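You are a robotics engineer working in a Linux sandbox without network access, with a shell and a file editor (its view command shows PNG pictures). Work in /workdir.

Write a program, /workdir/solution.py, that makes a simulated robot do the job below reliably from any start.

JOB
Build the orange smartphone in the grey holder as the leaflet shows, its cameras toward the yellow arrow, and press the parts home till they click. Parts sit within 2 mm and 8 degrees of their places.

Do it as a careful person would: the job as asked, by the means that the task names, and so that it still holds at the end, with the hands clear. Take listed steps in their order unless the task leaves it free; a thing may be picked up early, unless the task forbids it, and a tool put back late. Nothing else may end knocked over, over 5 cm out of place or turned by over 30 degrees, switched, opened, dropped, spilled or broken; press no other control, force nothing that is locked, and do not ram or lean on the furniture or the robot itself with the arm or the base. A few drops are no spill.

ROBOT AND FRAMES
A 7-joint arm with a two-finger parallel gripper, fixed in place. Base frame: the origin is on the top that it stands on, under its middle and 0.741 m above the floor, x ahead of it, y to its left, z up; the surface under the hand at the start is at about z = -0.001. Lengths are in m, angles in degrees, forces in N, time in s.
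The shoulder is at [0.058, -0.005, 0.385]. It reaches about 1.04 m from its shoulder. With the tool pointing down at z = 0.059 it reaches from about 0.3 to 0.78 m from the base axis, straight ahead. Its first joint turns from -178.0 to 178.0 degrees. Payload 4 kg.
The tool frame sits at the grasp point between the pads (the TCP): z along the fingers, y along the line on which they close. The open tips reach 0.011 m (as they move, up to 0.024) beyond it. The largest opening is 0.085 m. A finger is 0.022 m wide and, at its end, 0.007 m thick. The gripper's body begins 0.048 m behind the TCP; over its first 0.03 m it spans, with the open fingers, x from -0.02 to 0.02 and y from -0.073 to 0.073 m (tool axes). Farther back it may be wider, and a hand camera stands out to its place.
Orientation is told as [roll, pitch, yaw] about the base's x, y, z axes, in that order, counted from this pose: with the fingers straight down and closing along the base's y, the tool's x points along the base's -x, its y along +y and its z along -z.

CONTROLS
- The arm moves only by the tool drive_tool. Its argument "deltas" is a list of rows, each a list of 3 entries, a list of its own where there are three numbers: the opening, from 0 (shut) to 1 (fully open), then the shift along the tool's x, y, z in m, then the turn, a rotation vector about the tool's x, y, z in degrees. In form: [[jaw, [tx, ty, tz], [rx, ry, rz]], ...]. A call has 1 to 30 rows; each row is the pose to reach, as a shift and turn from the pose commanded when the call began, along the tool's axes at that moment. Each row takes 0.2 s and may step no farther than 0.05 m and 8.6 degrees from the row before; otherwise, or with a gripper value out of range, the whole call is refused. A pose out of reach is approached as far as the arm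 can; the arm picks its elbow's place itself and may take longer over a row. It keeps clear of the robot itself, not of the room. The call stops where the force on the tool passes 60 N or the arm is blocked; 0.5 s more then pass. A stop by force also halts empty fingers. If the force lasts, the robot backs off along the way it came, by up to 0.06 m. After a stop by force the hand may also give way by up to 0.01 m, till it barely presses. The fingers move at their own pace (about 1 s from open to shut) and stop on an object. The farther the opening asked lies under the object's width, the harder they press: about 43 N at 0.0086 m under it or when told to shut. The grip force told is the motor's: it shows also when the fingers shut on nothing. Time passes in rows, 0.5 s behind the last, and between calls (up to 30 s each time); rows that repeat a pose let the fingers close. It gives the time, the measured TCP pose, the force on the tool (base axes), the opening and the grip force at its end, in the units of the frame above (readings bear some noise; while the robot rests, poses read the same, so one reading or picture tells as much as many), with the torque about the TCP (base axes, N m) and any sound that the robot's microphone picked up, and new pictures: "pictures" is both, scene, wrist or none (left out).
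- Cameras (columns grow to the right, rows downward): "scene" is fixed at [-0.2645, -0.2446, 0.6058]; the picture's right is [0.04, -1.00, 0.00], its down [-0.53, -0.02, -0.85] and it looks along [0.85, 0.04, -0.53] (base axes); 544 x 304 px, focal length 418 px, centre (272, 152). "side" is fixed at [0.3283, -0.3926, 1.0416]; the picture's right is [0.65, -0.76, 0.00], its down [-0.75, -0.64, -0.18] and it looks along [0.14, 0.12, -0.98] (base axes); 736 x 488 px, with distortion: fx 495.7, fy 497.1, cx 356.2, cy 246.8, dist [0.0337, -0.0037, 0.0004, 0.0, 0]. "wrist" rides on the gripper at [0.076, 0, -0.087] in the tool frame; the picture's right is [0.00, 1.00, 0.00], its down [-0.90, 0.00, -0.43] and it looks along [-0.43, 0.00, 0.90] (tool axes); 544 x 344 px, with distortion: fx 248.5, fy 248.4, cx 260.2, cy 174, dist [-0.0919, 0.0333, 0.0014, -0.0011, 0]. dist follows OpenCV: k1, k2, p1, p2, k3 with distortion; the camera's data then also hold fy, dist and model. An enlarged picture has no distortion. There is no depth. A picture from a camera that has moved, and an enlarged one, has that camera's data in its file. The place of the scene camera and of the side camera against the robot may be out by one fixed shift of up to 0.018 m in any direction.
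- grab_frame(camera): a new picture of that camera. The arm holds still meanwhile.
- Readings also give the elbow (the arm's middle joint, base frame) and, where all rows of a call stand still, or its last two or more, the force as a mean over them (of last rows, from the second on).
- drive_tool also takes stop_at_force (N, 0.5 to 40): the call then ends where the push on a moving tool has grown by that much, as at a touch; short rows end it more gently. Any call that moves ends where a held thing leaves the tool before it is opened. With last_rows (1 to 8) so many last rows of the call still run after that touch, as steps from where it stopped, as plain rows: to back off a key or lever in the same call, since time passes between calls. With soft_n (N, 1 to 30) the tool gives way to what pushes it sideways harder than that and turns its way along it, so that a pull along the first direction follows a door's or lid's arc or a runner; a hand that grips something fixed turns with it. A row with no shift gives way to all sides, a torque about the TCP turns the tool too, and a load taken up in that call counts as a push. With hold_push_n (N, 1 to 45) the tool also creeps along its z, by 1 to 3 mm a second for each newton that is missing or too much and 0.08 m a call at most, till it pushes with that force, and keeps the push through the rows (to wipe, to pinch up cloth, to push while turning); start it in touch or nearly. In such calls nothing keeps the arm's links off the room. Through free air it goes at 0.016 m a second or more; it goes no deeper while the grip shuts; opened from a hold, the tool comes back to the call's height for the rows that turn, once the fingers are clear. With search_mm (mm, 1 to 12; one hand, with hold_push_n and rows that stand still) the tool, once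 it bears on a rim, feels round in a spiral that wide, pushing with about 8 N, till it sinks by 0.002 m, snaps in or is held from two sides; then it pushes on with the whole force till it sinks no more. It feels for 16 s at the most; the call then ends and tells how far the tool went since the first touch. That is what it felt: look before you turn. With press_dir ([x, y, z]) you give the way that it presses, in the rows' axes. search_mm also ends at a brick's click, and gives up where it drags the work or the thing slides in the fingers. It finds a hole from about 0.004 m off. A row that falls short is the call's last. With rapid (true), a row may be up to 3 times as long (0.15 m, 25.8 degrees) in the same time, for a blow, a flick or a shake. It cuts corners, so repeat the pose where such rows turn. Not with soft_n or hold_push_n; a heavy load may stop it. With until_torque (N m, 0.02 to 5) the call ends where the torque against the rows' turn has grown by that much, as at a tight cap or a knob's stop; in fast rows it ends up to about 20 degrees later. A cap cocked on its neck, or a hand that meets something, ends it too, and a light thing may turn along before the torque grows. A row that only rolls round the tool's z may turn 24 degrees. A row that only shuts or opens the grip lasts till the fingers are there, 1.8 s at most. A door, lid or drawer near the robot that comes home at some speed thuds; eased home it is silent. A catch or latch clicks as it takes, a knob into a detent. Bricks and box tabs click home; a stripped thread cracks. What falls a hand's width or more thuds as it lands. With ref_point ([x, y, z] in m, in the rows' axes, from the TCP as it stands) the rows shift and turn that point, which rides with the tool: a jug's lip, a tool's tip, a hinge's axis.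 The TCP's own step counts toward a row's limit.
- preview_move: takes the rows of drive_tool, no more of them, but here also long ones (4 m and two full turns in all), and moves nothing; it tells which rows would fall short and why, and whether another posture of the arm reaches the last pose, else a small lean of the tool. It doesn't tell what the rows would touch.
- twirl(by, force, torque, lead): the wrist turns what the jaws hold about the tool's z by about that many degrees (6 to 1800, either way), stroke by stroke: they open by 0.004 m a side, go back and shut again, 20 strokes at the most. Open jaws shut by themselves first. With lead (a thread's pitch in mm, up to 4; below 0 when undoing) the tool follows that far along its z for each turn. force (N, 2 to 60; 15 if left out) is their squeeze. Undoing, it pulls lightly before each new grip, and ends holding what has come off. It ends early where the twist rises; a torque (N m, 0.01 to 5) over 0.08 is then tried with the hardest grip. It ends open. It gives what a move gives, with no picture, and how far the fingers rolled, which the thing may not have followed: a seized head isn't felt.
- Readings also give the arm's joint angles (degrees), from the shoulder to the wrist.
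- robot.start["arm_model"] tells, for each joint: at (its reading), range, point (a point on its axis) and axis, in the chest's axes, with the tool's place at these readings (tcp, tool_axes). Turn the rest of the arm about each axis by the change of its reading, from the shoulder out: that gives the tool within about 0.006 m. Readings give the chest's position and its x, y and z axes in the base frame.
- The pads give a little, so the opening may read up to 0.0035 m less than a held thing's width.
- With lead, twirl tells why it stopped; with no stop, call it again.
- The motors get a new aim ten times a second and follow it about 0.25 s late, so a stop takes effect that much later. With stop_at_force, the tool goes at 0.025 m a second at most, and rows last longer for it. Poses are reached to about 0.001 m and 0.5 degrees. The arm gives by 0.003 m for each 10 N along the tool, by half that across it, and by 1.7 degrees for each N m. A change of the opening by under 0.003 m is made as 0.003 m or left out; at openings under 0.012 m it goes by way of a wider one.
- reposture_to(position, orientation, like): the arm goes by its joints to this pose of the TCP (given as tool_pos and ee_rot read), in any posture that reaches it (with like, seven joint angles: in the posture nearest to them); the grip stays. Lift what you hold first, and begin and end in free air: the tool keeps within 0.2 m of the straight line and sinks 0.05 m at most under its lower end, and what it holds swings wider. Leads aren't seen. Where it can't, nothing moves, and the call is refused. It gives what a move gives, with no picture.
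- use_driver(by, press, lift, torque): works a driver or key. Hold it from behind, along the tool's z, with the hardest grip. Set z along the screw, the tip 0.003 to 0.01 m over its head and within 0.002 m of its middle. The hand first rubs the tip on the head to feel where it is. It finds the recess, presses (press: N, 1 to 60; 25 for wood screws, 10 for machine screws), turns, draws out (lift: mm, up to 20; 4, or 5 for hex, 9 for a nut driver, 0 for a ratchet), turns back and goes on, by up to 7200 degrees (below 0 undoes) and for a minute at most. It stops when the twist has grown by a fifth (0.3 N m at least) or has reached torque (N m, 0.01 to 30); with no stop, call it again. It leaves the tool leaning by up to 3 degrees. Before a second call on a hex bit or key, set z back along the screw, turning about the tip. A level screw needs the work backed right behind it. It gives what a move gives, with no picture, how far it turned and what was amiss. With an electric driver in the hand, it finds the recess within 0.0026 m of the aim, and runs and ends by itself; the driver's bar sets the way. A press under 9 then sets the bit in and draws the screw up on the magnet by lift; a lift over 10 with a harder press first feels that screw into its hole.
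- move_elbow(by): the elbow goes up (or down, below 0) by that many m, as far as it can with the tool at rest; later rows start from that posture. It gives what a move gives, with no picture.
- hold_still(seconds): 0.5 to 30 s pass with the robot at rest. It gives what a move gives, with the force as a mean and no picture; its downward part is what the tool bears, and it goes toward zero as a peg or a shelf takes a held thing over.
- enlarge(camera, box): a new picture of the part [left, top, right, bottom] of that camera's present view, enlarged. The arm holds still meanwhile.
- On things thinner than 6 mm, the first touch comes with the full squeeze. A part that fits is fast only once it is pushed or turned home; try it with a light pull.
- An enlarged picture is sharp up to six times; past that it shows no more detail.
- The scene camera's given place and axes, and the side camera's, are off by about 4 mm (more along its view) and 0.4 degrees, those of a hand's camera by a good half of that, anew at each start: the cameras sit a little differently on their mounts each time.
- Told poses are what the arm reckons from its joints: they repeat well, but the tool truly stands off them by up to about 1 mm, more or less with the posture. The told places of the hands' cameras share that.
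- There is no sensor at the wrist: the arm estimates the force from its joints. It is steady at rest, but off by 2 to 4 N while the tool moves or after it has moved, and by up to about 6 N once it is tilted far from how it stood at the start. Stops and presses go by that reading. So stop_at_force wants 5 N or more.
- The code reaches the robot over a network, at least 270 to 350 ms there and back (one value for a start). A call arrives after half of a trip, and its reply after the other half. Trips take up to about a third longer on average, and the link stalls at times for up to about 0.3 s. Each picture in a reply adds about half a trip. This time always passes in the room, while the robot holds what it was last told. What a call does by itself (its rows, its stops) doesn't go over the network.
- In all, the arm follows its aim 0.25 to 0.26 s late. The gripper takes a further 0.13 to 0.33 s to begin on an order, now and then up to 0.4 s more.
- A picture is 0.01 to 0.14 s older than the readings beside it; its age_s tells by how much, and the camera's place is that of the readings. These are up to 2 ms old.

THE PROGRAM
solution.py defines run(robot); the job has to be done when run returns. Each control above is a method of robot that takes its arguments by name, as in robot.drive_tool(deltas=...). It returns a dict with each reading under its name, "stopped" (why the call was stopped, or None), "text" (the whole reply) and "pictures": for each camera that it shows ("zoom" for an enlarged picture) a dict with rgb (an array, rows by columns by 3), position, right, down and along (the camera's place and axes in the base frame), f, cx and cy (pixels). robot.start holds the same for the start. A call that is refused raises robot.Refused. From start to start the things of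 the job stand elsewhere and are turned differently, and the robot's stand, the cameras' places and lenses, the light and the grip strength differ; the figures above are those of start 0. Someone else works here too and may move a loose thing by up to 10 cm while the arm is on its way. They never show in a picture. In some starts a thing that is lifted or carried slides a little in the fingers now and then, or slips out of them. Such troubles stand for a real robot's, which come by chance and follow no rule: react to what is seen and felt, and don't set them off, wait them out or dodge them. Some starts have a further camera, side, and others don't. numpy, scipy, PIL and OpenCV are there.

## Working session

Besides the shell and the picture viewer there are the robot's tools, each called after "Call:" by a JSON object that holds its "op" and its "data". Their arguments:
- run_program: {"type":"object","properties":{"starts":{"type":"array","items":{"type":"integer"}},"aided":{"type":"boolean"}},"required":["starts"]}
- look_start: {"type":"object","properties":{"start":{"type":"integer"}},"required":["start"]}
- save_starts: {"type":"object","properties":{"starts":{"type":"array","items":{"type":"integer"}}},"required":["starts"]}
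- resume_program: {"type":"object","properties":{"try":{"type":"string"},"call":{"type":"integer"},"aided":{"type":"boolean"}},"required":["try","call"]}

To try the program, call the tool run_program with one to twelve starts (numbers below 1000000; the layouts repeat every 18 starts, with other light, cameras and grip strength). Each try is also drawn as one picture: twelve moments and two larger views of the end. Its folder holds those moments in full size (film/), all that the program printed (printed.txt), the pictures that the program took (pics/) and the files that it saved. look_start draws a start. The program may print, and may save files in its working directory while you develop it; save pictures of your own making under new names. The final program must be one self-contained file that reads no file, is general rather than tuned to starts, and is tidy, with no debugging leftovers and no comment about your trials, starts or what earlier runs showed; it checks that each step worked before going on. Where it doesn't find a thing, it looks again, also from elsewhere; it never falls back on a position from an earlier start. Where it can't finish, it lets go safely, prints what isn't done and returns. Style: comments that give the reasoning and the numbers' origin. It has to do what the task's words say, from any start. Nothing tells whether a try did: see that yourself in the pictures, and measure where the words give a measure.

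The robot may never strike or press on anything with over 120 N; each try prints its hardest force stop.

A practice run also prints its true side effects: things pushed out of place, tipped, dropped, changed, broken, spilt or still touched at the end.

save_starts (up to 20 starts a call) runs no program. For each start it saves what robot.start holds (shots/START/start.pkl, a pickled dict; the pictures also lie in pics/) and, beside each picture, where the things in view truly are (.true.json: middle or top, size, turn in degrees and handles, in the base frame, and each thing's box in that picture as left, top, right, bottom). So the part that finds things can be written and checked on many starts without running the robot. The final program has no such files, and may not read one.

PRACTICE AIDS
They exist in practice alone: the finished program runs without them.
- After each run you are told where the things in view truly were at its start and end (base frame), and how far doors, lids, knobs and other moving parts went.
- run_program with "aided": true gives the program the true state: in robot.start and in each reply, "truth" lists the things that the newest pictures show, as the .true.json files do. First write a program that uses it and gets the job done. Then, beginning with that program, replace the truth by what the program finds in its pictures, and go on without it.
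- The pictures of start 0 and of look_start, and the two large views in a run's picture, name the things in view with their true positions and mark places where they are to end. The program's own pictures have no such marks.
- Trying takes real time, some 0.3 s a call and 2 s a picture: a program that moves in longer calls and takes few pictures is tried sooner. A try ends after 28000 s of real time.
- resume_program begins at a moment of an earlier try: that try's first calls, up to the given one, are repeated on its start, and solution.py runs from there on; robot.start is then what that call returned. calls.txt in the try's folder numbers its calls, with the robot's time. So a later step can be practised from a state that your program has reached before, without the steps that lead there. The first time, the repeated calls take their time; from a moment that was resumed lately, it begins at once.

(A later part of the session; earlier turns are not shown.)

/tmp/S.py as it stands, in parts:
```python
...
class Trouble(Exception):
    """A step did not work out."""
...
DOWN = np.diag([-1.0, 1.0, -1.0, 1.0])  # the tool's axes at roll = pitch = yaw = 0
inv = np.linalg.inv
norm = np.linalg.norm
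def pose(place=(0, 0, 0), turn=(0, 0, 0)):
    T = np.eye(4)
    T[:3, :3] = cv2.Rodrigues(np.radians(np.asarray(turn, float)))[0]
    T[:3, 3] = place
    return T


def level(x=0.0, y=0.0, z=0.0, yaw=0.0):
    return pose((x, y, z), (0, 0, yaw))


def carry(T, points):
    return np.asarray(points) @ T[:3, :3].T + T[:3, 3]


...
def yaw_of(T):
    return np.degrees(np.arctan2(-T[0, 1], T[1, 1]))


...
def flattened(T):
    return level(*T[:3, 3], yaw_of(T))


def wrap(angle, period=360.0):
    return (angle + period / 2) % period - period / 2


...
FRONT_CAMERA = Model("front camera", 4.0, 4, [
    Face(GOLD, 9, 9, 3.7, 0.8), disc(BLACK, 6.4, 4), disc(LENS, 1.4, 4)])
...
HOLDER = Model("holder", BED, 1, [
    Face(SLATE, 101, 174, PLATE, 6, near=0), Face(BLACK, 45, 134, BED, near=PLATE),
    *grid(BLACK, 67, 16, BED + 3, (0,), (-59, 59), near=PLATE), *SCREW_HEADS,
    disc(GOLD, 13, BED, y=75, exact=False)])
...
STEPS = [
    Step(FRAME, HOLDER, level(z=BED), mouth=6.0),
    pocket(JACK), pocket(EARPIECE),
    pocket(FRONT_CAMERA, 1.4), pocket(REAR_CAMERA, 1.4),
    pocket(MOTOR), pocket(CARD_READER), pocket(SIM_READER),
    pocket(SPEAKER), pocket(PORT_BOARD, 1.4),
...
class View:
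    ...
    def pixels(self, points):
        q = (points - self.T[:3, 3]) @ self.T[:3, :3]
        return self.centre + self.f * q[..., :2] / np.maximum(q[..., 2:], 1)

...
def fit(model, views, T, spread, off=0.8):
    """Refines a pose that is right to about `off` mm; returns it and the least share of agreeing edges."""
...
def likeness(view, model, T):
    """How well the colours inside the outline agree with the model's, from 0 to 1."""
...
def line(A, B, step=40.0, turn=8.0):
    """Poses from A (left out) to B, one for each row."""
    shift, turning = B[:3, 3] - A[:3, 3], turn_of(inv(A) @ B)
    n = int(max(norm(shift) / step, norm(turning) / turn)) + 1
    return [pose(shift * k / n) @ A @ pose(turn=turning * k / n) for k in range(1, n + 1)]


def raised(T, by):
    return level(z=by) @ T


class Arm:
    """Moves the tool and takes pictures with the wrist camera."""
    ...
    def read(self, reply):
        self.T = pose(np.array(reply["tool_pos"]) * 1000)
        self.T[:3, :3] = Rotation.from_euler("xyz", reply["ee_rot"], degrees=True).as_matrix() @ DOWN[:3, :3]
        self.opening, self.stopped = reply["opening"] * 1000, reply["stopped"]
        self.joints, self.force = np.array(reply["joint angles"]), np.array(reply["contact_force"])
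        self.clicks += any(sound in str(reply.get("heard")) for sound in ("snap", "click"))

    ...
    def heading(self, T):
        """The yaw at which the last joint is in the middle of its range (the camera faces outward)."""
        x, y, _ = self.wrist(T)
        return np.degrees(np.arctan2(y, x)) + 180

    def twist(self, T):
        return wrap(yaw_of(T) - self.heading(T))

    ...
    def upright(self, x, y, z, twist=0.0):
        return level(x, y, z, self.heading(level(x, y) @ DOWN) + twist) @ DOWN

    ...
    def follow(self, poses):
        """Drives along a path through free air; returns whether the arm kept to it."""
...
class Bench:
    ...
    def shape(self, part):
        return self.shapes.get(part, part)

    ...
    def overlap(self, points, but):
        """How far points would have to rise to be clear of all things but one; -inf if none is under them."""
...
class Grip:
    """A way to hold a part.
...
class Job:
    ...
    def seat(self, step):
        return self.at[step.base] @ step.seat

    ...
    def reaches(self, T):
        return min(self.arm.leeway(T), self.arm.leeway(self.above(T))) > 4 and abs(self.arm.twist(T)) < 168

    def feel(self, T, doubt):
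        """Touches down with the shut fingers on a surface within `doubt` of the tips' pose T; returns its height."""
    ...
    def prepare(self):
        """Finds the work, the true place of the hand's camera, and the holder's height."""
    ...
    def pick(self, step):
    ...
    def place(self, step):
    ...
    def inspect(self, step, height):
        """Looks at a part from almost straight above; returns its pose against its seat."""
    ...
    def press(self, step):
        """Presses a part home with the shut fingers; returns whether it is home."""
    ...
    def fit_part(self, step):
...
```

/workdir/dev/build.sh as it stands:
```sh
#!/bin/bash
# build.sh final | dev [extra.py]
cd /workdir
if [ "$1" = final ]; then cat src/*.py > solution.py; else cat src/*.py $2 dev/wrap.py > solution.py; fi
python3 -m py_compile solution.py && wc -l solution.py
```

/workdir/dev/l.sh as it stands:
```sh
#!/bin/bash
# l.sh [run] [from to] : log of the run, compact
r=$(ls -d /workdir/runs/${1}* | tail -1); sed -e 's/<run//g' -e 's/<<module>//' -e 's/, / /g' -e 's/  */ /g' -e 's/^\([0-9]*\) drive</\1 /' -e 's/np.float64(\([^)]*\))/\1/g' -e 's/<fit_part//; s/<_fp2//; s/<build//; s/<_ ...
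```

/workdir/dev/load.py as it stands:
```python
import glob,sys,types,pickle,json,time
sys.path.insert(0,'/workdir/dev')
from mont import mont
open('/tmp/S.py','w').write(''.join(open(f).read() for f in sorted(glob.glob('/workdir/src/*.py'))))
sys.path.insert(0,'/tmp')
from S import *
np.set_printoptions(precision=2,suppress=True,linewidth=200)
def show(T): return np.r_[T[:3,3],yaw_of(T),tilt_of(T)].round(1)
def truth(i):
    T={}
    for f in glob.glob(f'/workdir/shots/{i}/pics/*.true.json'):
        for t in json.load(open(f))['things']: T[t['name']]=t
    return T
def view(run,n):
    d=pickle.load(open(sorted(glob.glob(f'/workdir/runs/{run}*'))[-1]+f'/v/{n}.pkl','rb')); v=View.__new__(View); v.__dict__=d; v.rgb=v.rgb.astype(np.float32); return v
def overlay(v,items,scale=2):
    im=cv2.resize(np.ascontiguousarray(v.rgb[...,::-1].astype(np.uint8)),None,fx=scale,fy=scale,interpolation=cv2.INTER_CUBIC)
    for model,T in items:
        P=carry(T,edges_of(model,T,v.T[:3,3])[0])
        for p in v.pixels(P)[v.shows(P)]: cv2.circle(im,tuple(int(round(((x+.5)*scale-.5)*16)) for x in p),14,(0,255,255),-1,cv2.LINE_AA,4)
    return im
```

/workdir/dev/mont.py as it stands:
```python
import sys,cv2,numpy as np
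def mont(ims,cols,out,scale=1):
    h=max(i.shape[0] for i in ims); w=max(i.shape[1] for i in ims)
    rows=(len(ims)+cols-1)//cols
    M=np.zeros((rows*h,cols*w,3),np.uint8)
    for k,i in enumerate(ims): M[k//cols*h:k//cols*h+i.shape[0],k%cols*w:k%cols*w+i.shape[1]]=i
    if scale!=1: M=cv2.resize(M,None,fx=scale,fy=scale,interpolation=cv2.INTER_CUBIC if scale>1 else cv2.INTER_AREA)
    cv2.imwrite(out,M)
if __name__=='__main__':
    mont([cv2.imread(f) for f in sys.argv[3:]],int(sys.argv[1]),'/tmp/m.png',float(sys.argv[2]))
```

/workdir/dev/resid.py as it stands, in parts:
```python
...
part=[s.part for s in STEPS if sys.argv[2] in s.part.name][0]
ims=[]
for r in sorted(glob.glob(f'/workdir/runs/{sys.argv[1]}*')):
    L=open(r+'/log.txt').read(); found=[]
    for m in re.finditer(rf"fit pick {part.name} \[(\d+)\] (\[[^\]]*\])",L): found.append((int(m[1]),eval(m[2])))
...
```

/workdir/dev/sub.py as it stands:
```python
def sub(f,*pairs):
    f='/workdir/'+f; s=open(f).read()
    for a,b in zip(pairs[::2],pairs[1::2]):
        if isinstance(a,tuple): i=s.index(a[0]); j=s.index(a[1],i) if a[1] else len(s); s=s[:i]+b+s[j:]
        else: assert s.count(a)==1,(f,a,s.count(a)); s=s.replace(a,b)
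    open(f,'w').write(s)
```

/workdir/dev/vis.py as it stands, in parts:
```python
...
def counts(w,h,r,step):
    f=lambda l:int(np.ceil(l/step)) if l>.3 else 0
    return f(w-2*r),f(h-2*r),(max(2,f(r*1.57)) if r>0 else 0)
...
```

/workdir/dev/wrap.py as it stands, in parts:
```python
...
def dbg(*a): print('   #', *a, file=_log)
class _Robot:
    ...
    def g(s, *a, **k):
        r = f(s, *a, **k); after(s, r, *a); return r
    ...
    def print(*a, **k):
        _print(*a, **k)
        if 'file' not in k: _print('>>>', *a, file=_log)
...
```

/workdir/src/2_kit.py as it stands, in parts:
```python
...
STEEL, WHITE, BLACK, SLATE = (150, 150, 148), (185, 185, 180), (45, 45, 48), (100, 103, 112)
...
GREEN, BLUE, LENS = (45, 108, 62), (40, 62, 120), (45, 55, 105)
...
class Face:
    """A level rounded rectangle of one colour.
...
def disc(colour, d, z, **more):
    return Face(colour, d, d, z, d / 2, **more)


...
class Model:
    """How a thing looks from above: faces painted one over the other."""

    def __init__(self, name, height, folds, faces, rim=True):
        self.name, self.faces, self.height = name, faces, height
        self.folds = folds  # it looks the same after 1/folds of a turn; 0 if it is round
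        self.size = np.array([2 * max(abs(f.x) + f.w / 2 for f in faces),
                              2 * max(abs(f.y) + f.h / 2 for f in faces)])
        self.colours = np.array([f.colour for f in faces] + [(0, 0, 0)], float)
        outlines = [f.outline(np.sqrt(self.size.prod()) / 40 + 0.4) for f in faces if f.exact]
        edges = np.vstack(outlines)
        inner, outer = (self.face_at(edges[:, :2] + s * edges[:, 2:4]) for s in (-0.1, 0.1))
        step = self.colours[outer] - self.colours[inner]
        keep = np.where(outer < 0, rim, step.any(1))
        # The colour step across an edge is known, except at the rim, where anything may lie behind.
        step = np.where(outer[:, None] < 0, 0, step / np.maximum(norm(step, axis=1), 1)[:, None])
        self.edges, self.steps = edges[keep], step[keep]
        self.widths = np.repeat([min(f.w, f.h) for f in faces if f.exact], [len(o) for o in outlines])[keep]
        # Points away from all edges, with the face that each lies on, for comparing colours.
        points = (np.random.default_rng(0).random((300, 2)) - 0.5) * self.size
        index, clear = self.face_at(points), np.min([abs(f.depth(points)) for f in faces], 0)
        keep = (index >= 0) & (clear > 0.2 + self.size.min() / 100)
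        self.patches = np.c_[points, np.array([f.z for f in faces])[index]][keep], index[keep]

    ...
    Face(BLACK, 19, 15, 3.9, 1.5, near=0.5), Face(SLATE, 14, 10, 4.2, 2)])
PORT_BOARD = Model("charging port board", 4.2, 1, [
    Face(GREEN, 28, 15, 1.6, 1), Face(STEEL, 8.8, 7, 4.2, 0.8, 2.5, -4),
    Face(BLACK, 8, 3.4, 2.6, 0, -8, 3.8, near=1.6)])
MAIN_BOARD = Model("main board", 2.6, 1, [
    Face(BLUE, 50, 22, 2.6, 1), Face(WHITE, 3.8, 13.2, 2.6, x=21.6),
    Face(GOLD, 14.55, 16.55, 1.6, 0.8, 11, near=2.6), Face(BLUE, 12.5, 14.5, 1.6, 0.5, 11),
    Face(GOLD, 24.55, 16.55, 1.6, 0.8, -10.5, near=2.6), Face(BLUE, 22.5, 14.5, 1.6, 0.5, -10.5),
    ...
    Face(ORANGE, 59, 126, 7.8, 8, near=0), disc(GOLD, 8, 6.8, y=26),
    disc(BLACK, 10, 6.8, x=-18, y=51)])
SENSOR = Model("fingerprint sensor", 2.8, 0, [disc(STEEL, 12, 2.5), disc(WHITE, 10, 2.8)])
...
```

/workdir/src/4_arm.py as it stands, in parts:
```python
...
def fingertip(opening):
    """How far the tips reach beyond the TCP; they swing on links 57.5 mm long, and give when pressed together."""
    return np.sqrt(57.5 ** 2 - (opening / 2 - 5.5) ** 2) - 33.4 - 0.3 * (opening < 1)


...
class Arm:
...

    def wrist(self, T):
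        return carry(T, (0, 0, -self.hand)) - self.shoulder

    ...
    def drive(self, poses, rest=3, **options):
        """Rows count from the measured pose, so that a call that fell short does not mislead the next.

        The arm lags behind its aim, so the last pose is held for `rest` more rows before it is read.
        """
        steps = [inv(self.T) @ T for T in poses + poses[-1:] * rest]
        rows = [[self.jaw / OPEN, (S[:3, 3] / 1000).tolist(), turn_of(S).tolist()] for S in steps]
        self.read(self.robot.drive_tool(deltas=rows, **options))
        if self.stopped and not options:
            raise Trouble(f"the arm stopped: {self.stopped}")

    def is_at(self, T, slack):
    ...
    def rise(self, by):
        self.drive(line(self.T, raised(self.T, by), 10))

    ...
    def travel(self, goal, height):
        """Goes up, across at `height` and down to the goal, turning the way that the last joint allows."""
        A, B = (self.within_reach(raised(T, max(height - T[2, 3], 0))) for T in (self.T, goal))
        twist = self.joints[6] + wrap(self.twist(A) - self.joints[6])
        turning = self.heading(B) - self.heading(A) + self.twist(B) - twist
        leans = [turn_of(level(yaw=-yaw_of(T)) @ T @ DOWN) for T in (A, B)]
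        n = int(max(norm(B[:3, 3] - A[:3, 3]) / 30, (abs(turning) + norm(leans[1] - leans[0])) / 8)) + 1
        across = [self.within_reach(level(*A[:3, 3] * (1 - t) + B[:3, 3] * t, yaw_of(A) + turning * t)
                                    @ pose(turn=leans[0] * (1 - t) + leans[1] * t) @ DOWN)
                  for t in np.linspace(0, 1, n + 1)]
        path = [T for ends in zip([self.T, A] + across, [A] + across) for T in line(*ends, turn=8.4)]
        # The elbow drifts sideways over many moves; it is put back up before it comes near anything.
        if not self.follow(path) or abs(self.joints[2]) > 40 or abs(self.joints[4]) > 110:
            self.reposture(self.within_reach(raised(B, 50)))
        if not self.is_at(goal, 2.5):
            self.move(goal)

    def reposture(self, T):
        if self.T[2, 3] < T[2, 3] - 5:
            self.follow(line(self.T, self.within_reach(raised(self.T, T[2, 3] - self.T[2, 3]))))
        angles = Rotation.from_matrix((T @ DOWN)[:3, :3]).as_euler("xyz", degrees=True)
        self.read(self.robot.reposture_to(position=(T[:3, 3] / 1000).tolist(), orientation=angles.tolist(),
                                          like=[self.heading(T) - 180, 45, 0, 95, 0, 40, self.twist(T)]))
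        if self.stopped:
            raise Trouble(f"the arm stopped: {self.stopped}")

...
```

View /tmp/m.png

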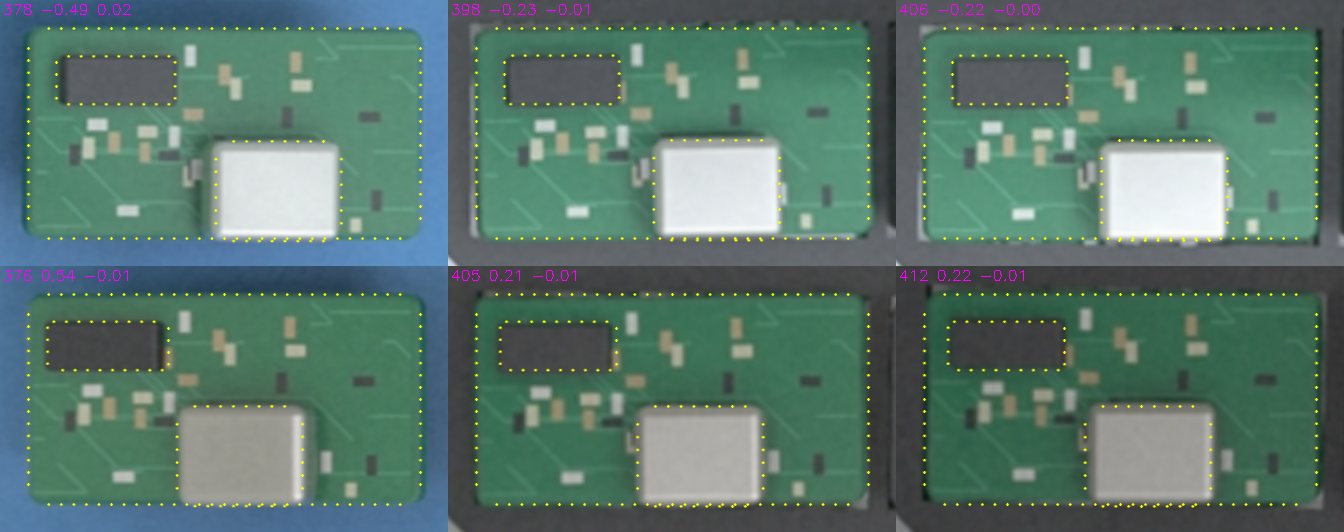

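```bash
cd /workdir/dev && rm -f /tmp/m.png; cp /tmp/pb.py pb.py && python3 pb.py
```

```text
378 1.0 [-0.49  0.01  1.  ]
398 1.0 [-0.23 -0.01  1.  ]
406 1.0 [-0.22 -0.    1.  ]
376 1.0 [ 0.54 -0.    1.  ]
405 1.0 [ 0.21 -0.    1.  ]
412 1.0 [ 0.22 -0.    1.  ]
393 1.0 [-0.48  0.04  1.  ]
```

View /tmp/m.png

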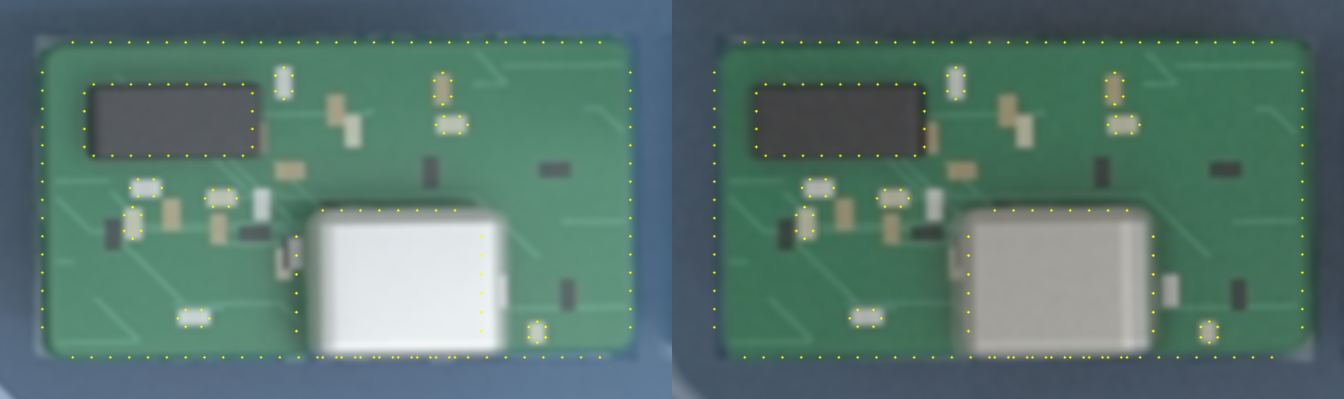

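```bash
cd /workdir && python3 - <<'E'
exec(open('dev/sub.py').read())
sub('src/2_kit.py',('PORT_BOARD = Model','MAIN_BOARD = Model'),
'''PORT_BOARD = Model("charging port board", 4.2, 1, [
    Face(GREEN, 28, 15, 1.5, 1, near=0.8), Face(STEEL, 8.8, 7, 4.2, 0.8, 2.6, -4, exact=False),
    Face(BLACK, 8, 3.4, 2.6, 0, -8, 3.7, near=1.6),
    *[Face(STEEL, 0.8, 1.5, 1.6, x=x, y=y) for x, y in ((-2.67, 5.5), (4.9, 5.25), (-9.87, -1.15))],
    *[Face(STEEL, 1.5, 0.8, 1.6, x=x, y=y) for x, y in ((5.33, 3.52), (-9.24, 0.52), (-6.97, -5.69), (-5.67, 0))]])
''')
E
dev/l.sh 024_start7 252 290 | grep -E "look<pl|hold|spot mem|>>>" | cut -c1-120|head -9; cd dev; python3 resid.py 024_start13 wide 3; cp /tmp/m.png /tmp/a.png;  python3 resid.py 024_start13 narrow 3; cp /tmp/m.png /tmp/b.png; python3 - <<'E'
import cv2
from mont import mont
mont([cv2.imread('/tmp/a.png'),cv2.imread('/tmp/b.png')],1,'/tmp/m.png',1)
E
```

```text
 # spot memory card reader 254 [(1.0 [367.72 3.96 2.44 126.24 1.37])] 0.2s
 # spot memory card reader 254 [(1.0 [367.68 3.93 2.36 126.24 1.44])] 0.2s
 # spot memory card reader 254 [(1.0 [367.7 3.95 2.4 126.24 1.39])] 0.2s
263 look<place {box: [180 153 339 254]}
 # spot memory card reader 263 [(0.62 [595.35 -214.22 28.55 135.25 0.9]) (0.52 [596.35 -215.2 28.56 135.2 0.79])] 0.0s
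 # RES hold 263 [-0.3 -0.06 0.25] [ 0.75 -0.1 -0.15] o 10.8
266 look<place {box: [177 157 342 261]}
 # spot memory card reader 266 [(0.53 [594.76 -214.33 20.95 135.25 1.3]) (0.43 [593.77 -213.35 20.94 135.22 1.2])] 0.0s
 # RES hold 266 [ 0.1 -0.06 0.25] [ 1.19 -0.24 -0.14] o 10.8
```

View /tmp/m.png

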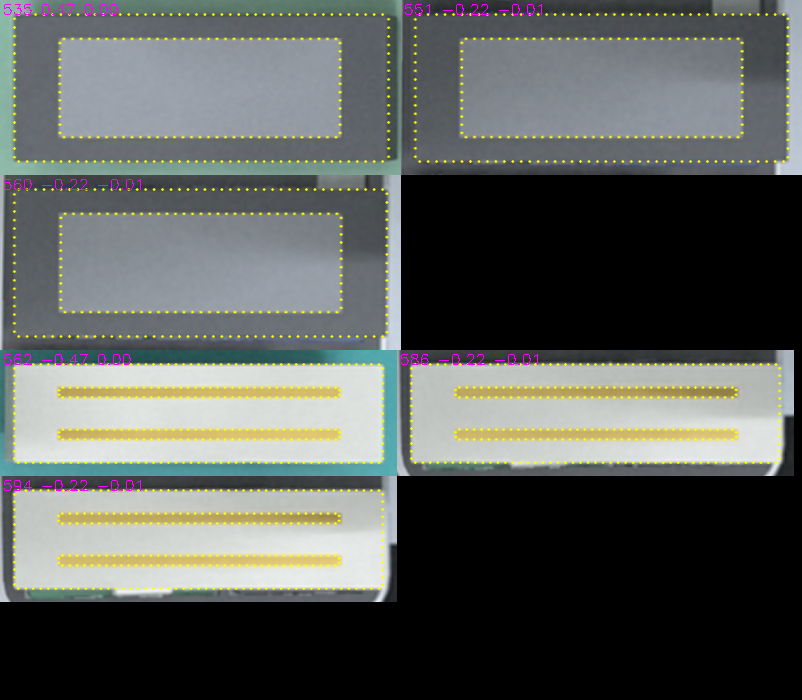

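```bash
cd /workdir/dev && cat > hand.py <<'E'
from load import *
import re,collections
M={s.part.name:s.part for s in STEPS}; R=collections.defaultdict(list); ims=[]
for r in sorted(glob.glob(f'/workdir/runs/{sys.argv[1]}*')):
    L=open(r+'/log.txt').read().replace('<_look2','')
    for m in re.finditer(r"look<place.*\n.*spot ([a-z ]*) (\d+) \[\([\d.]+, '(\[[^\]]*\]).*\n.*RES hold \d+ \[(.*?)\] \[(.*?)\]",L):
        v=view(r.split('/')[-1],int(m[2])); T=level(*eval(m[3])[:4]); part=M[m[1]]
        T2,s=fit(part,[v],T,(2,2,.01,.5,.5,2),.3); l=likeness(v,part,T2)
        R[part.name].append((s,l,*np.array(m[4].split()+m[5].split(),float)))
        if s*l<.55 and len(ims)<6 and len(R[part.name])%2: 
            c=v.pixels(T2[:3,3]).astype(int)*2; ims.append((255*(overlay(v,[(part,T2)])/255)**.6).astype(np.uint8)[c[1]-130:c[1]+130,c[0]-110:c[0]+110]); print(r[-7:],m[2],part.name)
for k,a in R.items(): a=np.array(a); print(f'{k[:12]:12}',len(a),'share',np.percentile(a[:,0],[0,50]),'like',np.percentile(a[:,1],[0,50]),'rms',np.sqrt((a[:,2:]**2).mean(0)))
if ims: mont(ims,6,'/tmp/m.png',1)
E
python3 hand.py 024
```

```text
start13 625 orange cover
start13 635 orange cover
start13 642 orange cover
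start13 667 fingerprint sensor
frame        25 share [0.9  0.98] like [0.8  0.85] rms [0.15 0.28 0.11 0.2  0.16 0.11]
headphone ja 10 share [0.94 0.97] like [0.78 0.81] rms [0.17 0.51 0.2  0.35 0.3  0.22]
earpiece     16 share [0.98 1.  ] like [0.92 0.98] rms [0.14 0.16 0.19 0.3  0.59 0.28]
front camera 14 share [0.89 1.  ] like [0.83 0.93] rms [0.24 0.25 0.15 0.48 0.33 0.48]
rear camera  16 share [0.92 1.  ] like [0.83 0.92] rms [0.28 0.12 0.09 0.2  0.41 0.71]
vibration mo 14 share [0.97 0.99] like [0.66 0.77] rms [0.14 0.15 0.12 1.19 0.41 0.1 ]
memory card  32 share [0.54 0.73] like [0.83 0.85] rms [0.23 0.3  0.14 2.05 0.38 0.94]
sim reader   17 share [0.98 1.  ] like [0.82 0.93] rms [0.12 0.41 0.21 0.66 0.76 0.19]
loudspeaker  12 share [0.8  0.93] like [0.95 0.95] rms [0.16 0.51 0.18 0.68 0.31 0.27]
charging por 10 share [0.87 1.  ] like [0.77 0.83] rms [0.63 0.31 0.24 2.13 0.49 1.81]
main board   7 share [0.9  0.92] like [0.76 0.77] rms [0.2  0.48 0.09 1.19 0.76 0.32]
large shield 7 share [1. 1.] like [0.98 0.99] rms [0.15 0.12 0.19 0.68 0.14 0.43]
small shield 6 share [1. 1.] like [0.96 0.99] rms [0.42 0.14 0.13 0.27 0.55 0.22]
battery      5 share [0.91 0.93] like [0.94 0.94] rms [0.11 0.56 0.11 0.11 0.21 0.23]
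wide bracket 2 share [0.89 0.9 ] like [0.86 0.86] rms [0.59 0.04 0.01 0.31 0.35 0.09]
narrow brack 4 share [0.89 0.91] like [0.85 0.86] rms [0.48 0.25 0.09 0.53 0.19 0.73]
orange cover 6 share [0.55 0.61] like [0.78 0.79] rms [0.72 0.88 0.15 2.06 0.54 0.54]
fingerprint  2 share [0.58 0.59] like [0.88 0.88] rms [0.13 0.05 0.13 0.28 0.53 0.03]
camera glass 5 share [0.97 0.97] like [0.91 0.91] rms [0.03 0.08 0.18 0.12 0.09 0.12]
```

View /tmp/m.png

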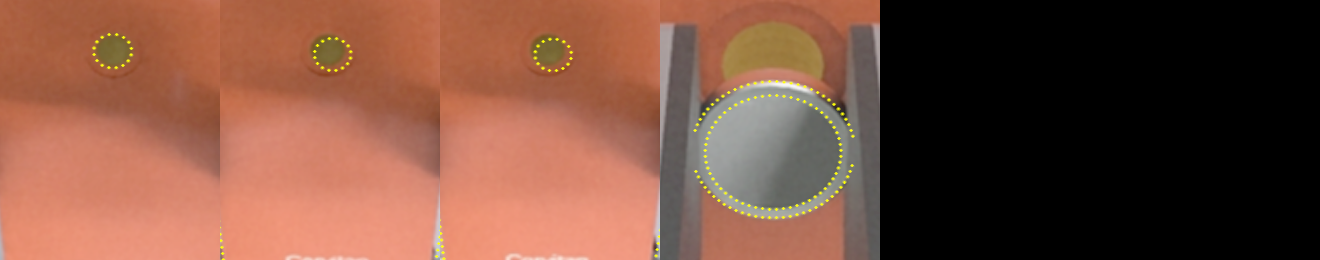

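```bash
cd /workdir && python3 - <<'E'
exec(open('dev/sub.py').read())
sub('src/2_kit.py',('        # The colour step across an edge','        self.edges, self.steps'),
'''        # The colour step across an edge is known, except at the rim, where anything may lie behind.
        # Metal brightens and darkens with the light, so of a small step only the change of hue counts.
        step -= step.mean(1, keepdims=True) * (abs(step.mean(1, keepdims=True)) < 40)
        step *= ((outer >= 0) & (norm(step, axis=1) > 10))[:, None] / np.maximum(norm(step, axis=1), 1)[:, None]
''')
E
cd dev; python3 hand.py 024 | cut -c1-52 | paste - -; python3 resid.py 024_start13 cover 4; python3 - <<'E'
from load import *
a=cv2.imread('/tmp/m.png'); h,w=a.shape[0]//2,a.shape[1]//2
t=[cv2.resize(cv2.rotate(a[i*h:(i+1)*h,j*w:(j+1)*w],0),None,fx=.7,fy=.7,interpolation=cv2.INTER_AREA) for i,j in ((0,0),(0,1),(1,1))]
mont(t+[cv2.resize(cv2.imread('/workdir/runs/024_start13/v/625.jpg'),None,fx=.9,fy=.9)],2,'/tmp/m.png',1)
E
```

```text
start13 625 orange cover	start13 635 orange cover
start13 642 orange cover	frame        25 share [0.9  0.98] like [0.8  0.85] r
headphone ja 10 share [0.94 0.97] like [0.78 0.81] r	earpiece     16 share [0.98 1.  ] like [0.92 0.98] r
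front camera 14 share [0.89 1.  ] like [0.84 0.93] r	rear camera  16 share [0.83 0.92] like [0.83 0.92] r
vibration mo 14 share [0.97 0.99] like [0.66 0.77] r	memory card  32 share [0.87 0.98] like [0.85 0.88] r
sim reader   17 share [0.98 1.  ] like [0.82 0.93] r	loudspeaker  12 share [0.8  0.93] like [0.95 0.95] r
charging por 10 share [0.75 0.89] like [0.77 0.83] r	main board   7 share [0.89 0.92] like [0.76 0.77] rm
large shield 7 share [1. 1.] like [0.98 0.99] rms [0	small shield 6 share [1. 1.] like [0.96 0.99] rms [0
battery      5 share [0.91 0.93] like [0.94 0.94] rm	wide bracket 2 share [0.89 0.9 ] like [0.86 0.86] rm
narrow brack 4 share [0.89 0.91] like [0.85 0.86] rm	orange cover 6 share [0.48 0.58] like [0.79 0.79] rm
fingerprint  2 share [0.99 0.99] like [0.88 0.88] rm	camera glass 5 share [0.91 0.92] like [0.91 0.91] rm
```

View /tmp/m.png

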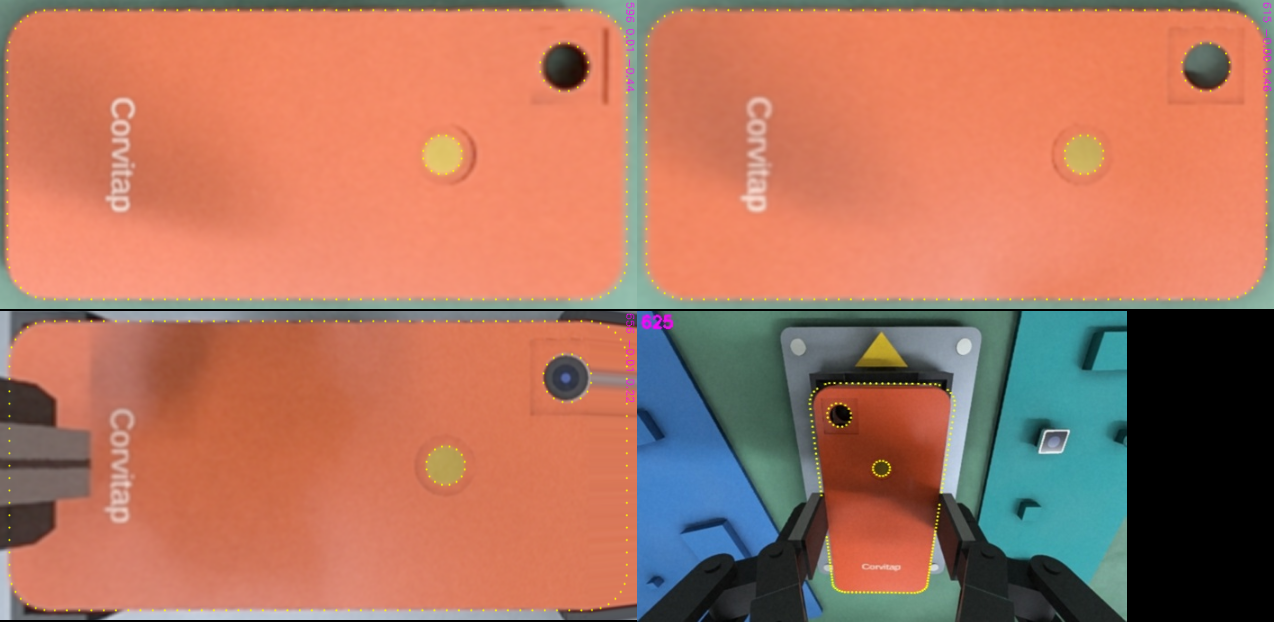

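```bash
cd /workdir && python3 - <<'E'
exec(open('dev/sub.py').read())
sub('src/2_kit.py',
'def __init__(self, name, height, folds, faces, rim=True):','def __init__(self, name, height, folds, faces, rim=True, behind=None):',
'+ [(0, 0, 0)], float)','+ [behind or BLACK], float)',
'step *= ((outer >= 0) & (norm(step, axis=1) > 10))[:, None] / np.maximum(norm(step, axis=1), 1)[:, None]',
'known = ((outer >= 0) | bool(behind)) & (norm(step, axis=1) > 10)\n        step *= (known / np.maximum(norm(step, axis=1), 1))[:, None]',
'disc(BLACK, 10, 6.8, x=-18, y=51)])','disc(BLACK, 10, 6.8, x=-18, y=51)], behind=SLATE)  # all else is less orange')
E
cat > dev/x10.py <<'E'

def run(robot):
    arm = Arm(robot); dbg(robot.start['arm_model']['range'])
    def rp(T, like, tag):
        try:
            arm.read(robot.reposture_to(position=(T[:3, 3] / 1000).tolist(), orientation=Rotation.from_matrix((T @ DOWN)[:3, :3]).as_euler("xyz", degrees=True).tolist(), like=like))
            dbg('RES', tag, 'ok', arm.joints.round()); return True
        except robot.Refused as e: dbg('RES', tag, 'refused'); return False
    good = lambda T: [180 - arm.heading(T), 45, 0, 95, 0, 40, arm.twist(T)]
    old = lambda T: [arm.heading(T) - 180, 45, 0, 95, 0, 40, arm.twist(T)]
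    B = level(394.7, 18.1, 117.2, -33.5) @ pose(turn=(0, 12, 0)) @ DOWN
    def bad():
        rp(raised(B, 150), [25, 45, 39, 119, 134, -46, 14], 'tobad') or rp(raised(B, 250), [25, 45, 39, 119, 134, -46, 14], 'tobad2')
        arm.follow(line(arm.T, B)); dbg('RES at', arm.joints.round())
    bad()
    if rp(B, old(B), 'same old'): bad()
    if rp(B, good(B), 'same'): bad()
    for tag, T in (('up100', raised(B, 100)), ('upright', arm.upright(394, 18, 117, arm.twist(B))), ('tw90', arm.upright(394, 18, 117, 90)), ('tw0', arm.upright(394, 18, 117, 0)), ('r500', arm.upright(480, 18, 300, 0))):
        if rp(T, good(T), tag): bad()
    for by in (.1, -.1, .1):
        arm.read(robot.move_elbow(by=by)); dbg('RES elbow', by, arm.joints.round())
    print('\n' * 30)
E
dev/build.sh dev dev/x10.py
```

```text
1380 solution.py
```

Call:
{"op": "run_program", "data": {"starts": [3], "aided": true}}

```text
start 3: the program ran to its end; ended at 150 s after 26 calls; force stops 0; side effects: none; picture: runs/025_start3/film.png
truly, at the start (base frame, m): small phone frame middle [0.315, 0.206, 0.004], turned -117.0 degrees; phone earpiece middle [0.489, 0.153, 0.004], turned -117.0 degrees; headphone jack middle [0.529, 0.233, 0.005], turned -117.0 degrees; sim reader middle [0.397, 0.248, 0.004], turned -117.0 degrees; memory card reader middle [0.418, 0.289, 0.004], turned -117.0 degrees; phone loudspeaker middle [0.309, -0.073, 0.005], turned -123.0 degrees; rear camera middle [0.469, 0.111, 0.005], turned -117.0 degrees; front camera middle [0.51, 0.194, 0.005], turned -117.0 degrees; small main board middle [0.423, 0.154, 0.004], turned -117.0 degrees; large shield middle [0.454, 0.217, 0.004], turned -117.0 degrees; small shield middle [0.477, 0.262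, 0.004], turned -117.0 degrees; charging port board middle [0.32, 0.329, 0.005], turned -117.0 degrees; small phone battery middle [0.242, -0.038, 0.005], turned -123.0 degrees; wide board bracket middle [0.491, -0.055, -0.006], turned -138.0 degrees; narrow antenna bracket middle [0.422, -0.174, 0.002], turned -123.0 degrees; orange phone cover middle [0.222, -0.208, -0.005], turned 74.0 degrees
truly, at the end (base frame, m): small phone frame middle [0.315, 0.206, 0.004], turned -117.0 degrees; phone earpiece middle [0.489, 0.153, 0.004], turned -117.0 degrees; headphone jack middle [0.529, 0.233, 0.005], turned -117.0 degrees; sim reader middle [0.397, 0.248, 0.004], turned -117.0 degrees; memory card reader middle [0.418, 0.289, 0.004], turned -117.0 degrees; phone loudspeaker middle [0.309, -0.073, 0.005], turned -123.0 degrees; rear camera middle [0.469, 0.111, 0.005], turned -117.0 degrees; front camera middle [0.51, 0.194, 0.005], turned -117.0 degrees; small main board middle [0.423, 0.154, 0.004], turned -117.0 degrees; large shield middle [0.454, 0.217, 0.004], turned -117.0 degrees; small shield middle [0.477, 0.262, 0.004], turned -117.0 degrees; charging port board middle [0.32, 0.329, 0.005], turned -117.0 degrees; small phone battery middle [0.242, -0.038, 0.005], turned -123.0 degrees; wide board bracket middle [0.491, -0.055, -0.006], turned -138.0 degrees; narrow antenna bracket middle [0.422, -0.174, 0.002], turned -123.0 degrees; orange phone cover middle [0.222, -0.208, -0.005], turned 74.0 degrees































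calls 26 real 63 cpu 0
```

```bash
cd /workdir && dev/l.sh 025 | grep -E "RES|\[\[" | cut -c1-150
```

```text
 # [[-175.0 175.0] [-126.0 126.0] [-175.0 175.0] [2.0 145.0] [-175.0 175.0] [-117.0 117.0] [-175.0 175.0]]
 # RES tobad ok [ 34. 27. 52. 111. 153. -66. -3.]
 # RES at [ 24. 45. 38. 119. 135. -46. 13.]
 # RES same old ok [-18. 42. -22. 117. 14. 34. 134.]
 # RES tobad ok [ 35. 27. 52. 111. 153. -66. -2.]
 # RES at [ 24. 45. 39. 119. 134. -46. 13.]
 # RES same ok [-18. 42. -21. 117. 13. 34. 136.]
 # RES tobad ok [ 34. 27. 51. 111. 153. -66. -3.]
 # RES at [ 24. 45. 39. 119. 134. -46. 14.]
 # RES up100 ok [-14. 28. -15. 113. 1. 50. 146.]
 # RES tobad ok [ 35. 27. 52. 111. 153. -66. -3.]
 # RES at [ 24. 44. 38. 119. 135. -46. 13.]
 # RES upright ok [ -9. 37. -16. 128. 32. 19. 118.]
 # RES tobad ok [ 34. 27. 52. 111. 153. -66. -3.]
 # RES at [ 24. 44. 38. 119. 135. -46. 13.]
 # RES tw90 ok [ -7. 36. -13. 127. 25. 18. 66.]
 # RES tobad ok [ 34. 27. 52. 111. 153. -66. -3.]
 # RES at [ 24. 44. 38. 119. 135. -46. 13.]
 # RES tw0 ok [ -2. 36. -6. 128. 13. 17. -13.]
 # RES tobad ok [ 34. 27. 51. 111. 153. -66. -3.]
 # RES at [ 24. 45. 39. 119. 134. -46. 14.]
 # RES r500 ok [-10. 23. -17. 100. 8. 58. -7.]
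 # RES tobad ok [ 34. 27. 52. 111. 153. -66. -3.]
 # RES at [ 24. 44. 38. 119. 135. -46. 13.]
 # RES elbow 0.1 [ 8. 40. 16. 118. 153. -37. -5.]
 # RES elbow -0.1 [ 38. 56. 63. 119. 119. -63. 29.]
 # RES elbow 0.1 [ 7. 40. 13. 118. 155. -36. -7.]
```

```bash
cd /workdir
python3 - <<'E'
exec(open('dev/sub.py').read())
sub('src/4_arm.py',
'''    def wrist(self, T):''','''    def command(self, control, may_stop=False, **arguments):
        try:
            self.read(getattr(self.robot, control)(**arguments))
        except self.robot.Refused as refusal:
            raise Trouble(f"the robot refused: {refusal}") from refusal
        if self.stopped and not may_stop:
            raise Trouble(f"the arm {self.stopped}")

    def holds(self):
        return self.opening > self.jaw + 1.2

    def wrist(self, T):''',
'''        self.read(self.robot.drive_tool(deltas=rows, **options))
        if self.stopped and not options:
            raise Trouble(f"the arm stopped: {self.stopped}")
''','''        self.command("drive_tool", bool(options), deltas=rows, **options)
''',
'''        twist = self.joints[6] + wrap(self.twist(A) - self.joints[6])
''','''        wound = self.joints[4] + self.joints[6]
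        twist = wound + wrap(self.twist(A) - wound)
''',
'''        # The elbow drifts sideways over many moves; it is put back up before it comes near anything.
        if not self.follow(path) or abs(self.joints[2]) > 40 or abs(self.joints[4]) > 110:''',
'''        # The elbow and the wrist drift round over many moves; they are put back while the hand is empty.
        if not self.follow(path) or not self.holds() and (abs(self.joints[2]) > 40 or abs(self.joints[4]) > 100):''',
('        self.read(self.robot.reposture_to','    def jog'),
'''        self.command("reposture_to", position=(T[:3, 3] / 1000).tolist(), orientation=angles.tolist(),
                     like=[180 - self.heading(T), 45, 0, 95, 0, 40, self.twist(T)])

''')
E
cat > dev/x11.py <<'E'

def run(robot):
    job = Job(robot); arm = job.arm
    job.prepare(); job.fit_part(STEPS[0]); job.built.append(STEPS[0])
    rng = np.random.default_rng(int(abs(job.at[HOLDER][0, 3])))
    for step in STEPS[1:]:
        seat0 = step.seat; a = rng.uniform(0, 6.28); r = rng.uniform(.8, 3)
        off = level(r * np.cos(a), r * np.sin(a), 0, rng.uniform(-12, 12))
        if step.part is FRONT_CAMERA: off[0, 3] *= .3
        job.pick(step); step.seat = seat0 @ off; job.place(step); step.seat = seat0
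        dbg('RES ======', step.part.name, 'call', _N[0])
        for k in range(4):
            miss = job.inspect(step, 1.0)
            if norm(miss[:2, 3]) < .5 and (abs(yaw_of(miss)) < 3 or not step.part.folds): break
            T = flattened(job.at[step.part]); part = step.part
            grips = [Grip(0, yaw, shift, 0, part.height) for yaw in (0, 90, 180, 270) for shift in (0, -3.5, 3.5, -7, 7)]
            grip = min((g for g in grips if job.reaches(T @ g.T)), key=lambda g: (5 * max(job.bench.overlap(carry(T, g.points), part) + 1.5, 0) + abs(g.shift) / 20 + abs(arm.twist(T @ g.T) - arm.twist(arm.T)) / 200))
            job.feel(raised(T @ grip.T @ DOWN, -fingertip(0)), 3)
            S = job.seat(step); S[2, 3] = T[2, 3]
            if not part.folds: S[:3, :3] = T[:3, :3]
            A = raised(arm.T, -1.5); B = S @ inv(T) @ A
            path = [A, A] + line(A, B, .7, 2) + [B, B] + [level(.9 * np.cos(t), .9 * np.sin(t)) @ B for t in np.linspace(0, 2 * np.pi, 7) for _ in (0, 1)] * (k > 0) + [B]
            arm.drive(path[:27]); arm.rise(10)
        job.press(step); job.inspect(step, 0); job.built.append(step)
    print('\n' * 30)
E
echo '{"tries":4,"only":["frame","jack","earp","camera ","front","rear","motor","memory","sim","loud","charg"]}' | sed 's/"camera ",//' > dev/cfg.json; dev/build.sh dev dev/x11.py
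```

```text
1391 solution.py
```

Call:
{"op": "run_program", "data": {"starts": [13,7], "aided": true}}

```text
start 13: the program ran to its end; ended at 940 s after 471 calls; force stops 0; side effects: none; picture: runs/026_start13/film.png
truly, at the start (base frame, m): small phone frame middle [0.378, 0.108, 0.007], turned -112.0 degrees; phone earpiece middle [0.556, 0.069, 0.007], turned -112.0 degrees; headphone jack middle [0.59, 0.152, 0.007], turned -112.0 degrees; sim reader middle [0.457, 0.156, 0.007], turned -112.0 degrees; memory card reader middle [0.474, 0.199, 0.007], turned -112.0 degrees; vibration motor middle [0.406, 0.176, 0.007], turned -112.0 degrees; phone loudspeaker middle [0.289, -0.111, 0.007], turned -125.0 degrees; rear camera middle [0.539, 0.026, 0.008], turned -112.0 degrees; front camera middle [0.573, 0.111, 0.007], turned -112.0 degrees; small main board middle [0.49, 0.065, 0.006], turned -112.0 degrees; large shield middle [0.516, 0.13, 0.007], turned -112.0 degrees; small shield middle [0.535, 0.176, 0.007], turned -112.0 degrees; charging port board middle [0.373, 0.23, 0.007], turned -112.0 degrees; small phone battery middle [0.224, -0.074, 0.007], turned -125.0 degrees; wide board bracket middle [0.301, -0.327, -0.004], turned 101.0 degrees; narrow antenna bracket middle [0.4, -0.214, 0.004], turned -125.0 degrees
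truly, at the end (base frame, m): small phone frame middle [0.373, -0.039, 0.02], turned -126.0 degrees; phone earpiece middle [0.418, -0.069, 0.022], turned -126.0 degrees; headphone jack middle [0.401, -0.087, 0.023], turned -127.0 degrees; sim reader middle [0.366, -0.06, 0.022], turned -126.0 degrees; memory card reader middle [0.348, -0.047, 0.022], turned -126.0 degrees; vibration motor middle [0.335, -0.038, 0.022], turned -109.0 degrees; phone loudspeaker middle [0.324, -0.022, 0.023], turned -126.0 degrees; rear camera middle [0.425, -0.054, 0.023], turned -127.0 degrees; front camera middle [0.409, -0.08, 0.023], turned -131.0 degrees; small main board middle [0.49, 0.065, 0.006], turned -112.0 degrees; large shield middle [0.516, 0.13, 0.007], turned -112.0 degrees; small shield middle [0.535, 0.176, 0.007], turned -112.0 degrees; charging port board middle [0.339, -0.001, 0.023], turned -127.0 degrees; small phone battery middle [0.224, -0.074, 0.007], turned -125.0 degrees; wide board bracket middle [0.301, -0.327, -0.004], turned 101.0 degrees; narrow antenna bracket middle [0.4, -0.214, 0.004], turned -125.0 degrees































calls 471 real 830 cpu 31

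start 7: the program ran to its end; ended at 115 s after 56 calls; force stops 0; side effects: none; picture: runs/026_start7/film.png
truly, at the start (base frame, m): small phone frame middle [0.394, -0.125, 0.005], turned -54.0 degrees; phone earpiece middle [0.522, 0.006, 0.005], turned -54.0 degrees; headphone jack middle [0.468, 0.078, 0.005], turned -54.0 degrees; sim reader middle [0.395, -0.033, 0.004], turned -54.0 degrees; memory card reader middle [0.368, 0.004, 0.004], turned -54.0 degrees; vibration motor middle [0.351, -0.066, 0.005], turned -54.0 degrees; phone loudspeaker middle [0.596, -0.332, 0.005], turned -55.0 degrees; rear camera middle [0.549, -0.032, 0.005], turned -54.0 degrees; front camera middle [0.494, 0.043, 0.005], turned -54.0 degrees; small main board middle [0.49, -0.053, 0.004], turned -54.0 degrees; large shield middle [0.448, 0.004, 0.004], turned -54.0 degrees; small shield middle [0.419, 0.044, 0.004], turned -54.0 degrees; charging port board middle [0.288, -0.065, 0.005], turned -54.0 degrees; small phone battery middle [0.539, -0.38, 0.005], turned -55.0 degrees; wide board bracket middle [0.453, -0.272, -0.006], turned -25.0 degrees; narrow antenna bracket middle [0.732, -0.263, 0.002], turned -55.0 degrees
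truly, at the end (base frame, m): small phone frame middle [0.394, -0.126, 0.005], turned -54.0 degrees; phone earpiece middle [0.522, 0.006, 0.005], turned -54.0 degrees; headphone jack middle [0.468, 0.078, 0.005], turned -54.0 degrees; sim reader middle [0.395, -0.033, 0.004], turned -54.0 degrees; memory card reader middle [0.368, 0.004, 0.004], turned -54.0 degrees; vibration motor middle [0.351, -0.066, 0.005], turned -54.0 degrees; phone loudspeaker middle [0.596, -0.332, 0.005], turned -55.0 degrees; rear camera middle [0.549, -0.032, 0.005], turned -54.0 degrees; front camera middle [0.494, 0.043, 0.005], turned -54.0 degrees; small main board middle [0.49, -0.053, 0.004], turned -54.0 degrees; large shield middle [0.448, 0.004, 0.004], turned -54.0 degrees; small shield middle [0.419, 0.044, 0.004], turned -54.0 degrees; charging port board middle [0.288, -0.065, 0.005], turned -54.0 degrees; small phone battery middle [0.539, -0.38, 0.005], turned -55.0 degrees; wide board bracket middle [0.453, -0.272, -0.006], turned -25.0 degrees; narrow antenna bracket middle [0.732, -0.263, 0.002], turned -55.0 degrees
 the arm stopped in row 7: the held thing left the tool; the commanded pose is now the measured one

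calls 56 real 98 cpu 26
```

```bash
cd /workdir && python3 dev/s.py 026; dev/l.sh 026_start13 | grep -E "^[0-9]+ drive" | cut -c1-120 | head -5
```

```text
026_start13 SURVEY@21[] z0.8 z-4.7
33 frame: (y-90) [-.3 .6 0] z-0.2 [-.5 .6 0] (y180 d2)
107 headphone: [1.8 -.7 7] z0.2 [.2 .1 1] z-0.0 [.1 -.0 1] (y180)
143 earpiece: [1.6 .3 5] z0.3 [-.0 .1 -0] z-0.3 [-.1 -.2 0] (y180 s6 d1)
185 front cam: [-.6 -2.3 -6] z-0.4 [.4 .1 -5] z-1.0 [.4 .1 -6] z-0.9 [.4 .1 -5] z-0.9 z-1.2 [.2 .2 -5] (y180 s6 d1)
260 rear came: [.0 -2.3 10] z0.5 [-.3 .5 12] z0.6 [-.1 -.2 -1] z-0.1 [-.3 .1 -1] (y-90)
306 vibration: [-.5 .1 0] z1.1 [.3 -.3 0] (y-90 d1)
346 memory ca: [-.8 -.1 7] z-0.1 [-.2 .3 -0] z-0.0 [.0 -.3 -0] (y-90)
378 sim reade: [.6 -1.6 5] z0.2 [-.0 .3 0] z-0.2 [-.0 -.1 0] (y-90)
408 loudspeak: [-.3 -2.2 -7] z0.5 [.2 .5 0] z-0.1 [.3 -.2 -0] (y180 s-3)
443 charging : [1.2 -1.6 -9] z0.6 [-.5 .1 -7] z0.3 [-.2 -.2 -6] z0.4 [-.3 -.1 -3] z0.0 [-.3 -.2 -2] ! !calls 471 real 830 cpu 31
026_start7 SURVEY@36[] z-0.7 z-4.6
48 frame: (y-90) ! arm stopped in row 7: held thing left tool; comma !calls 56 real 98 cpu 26
```

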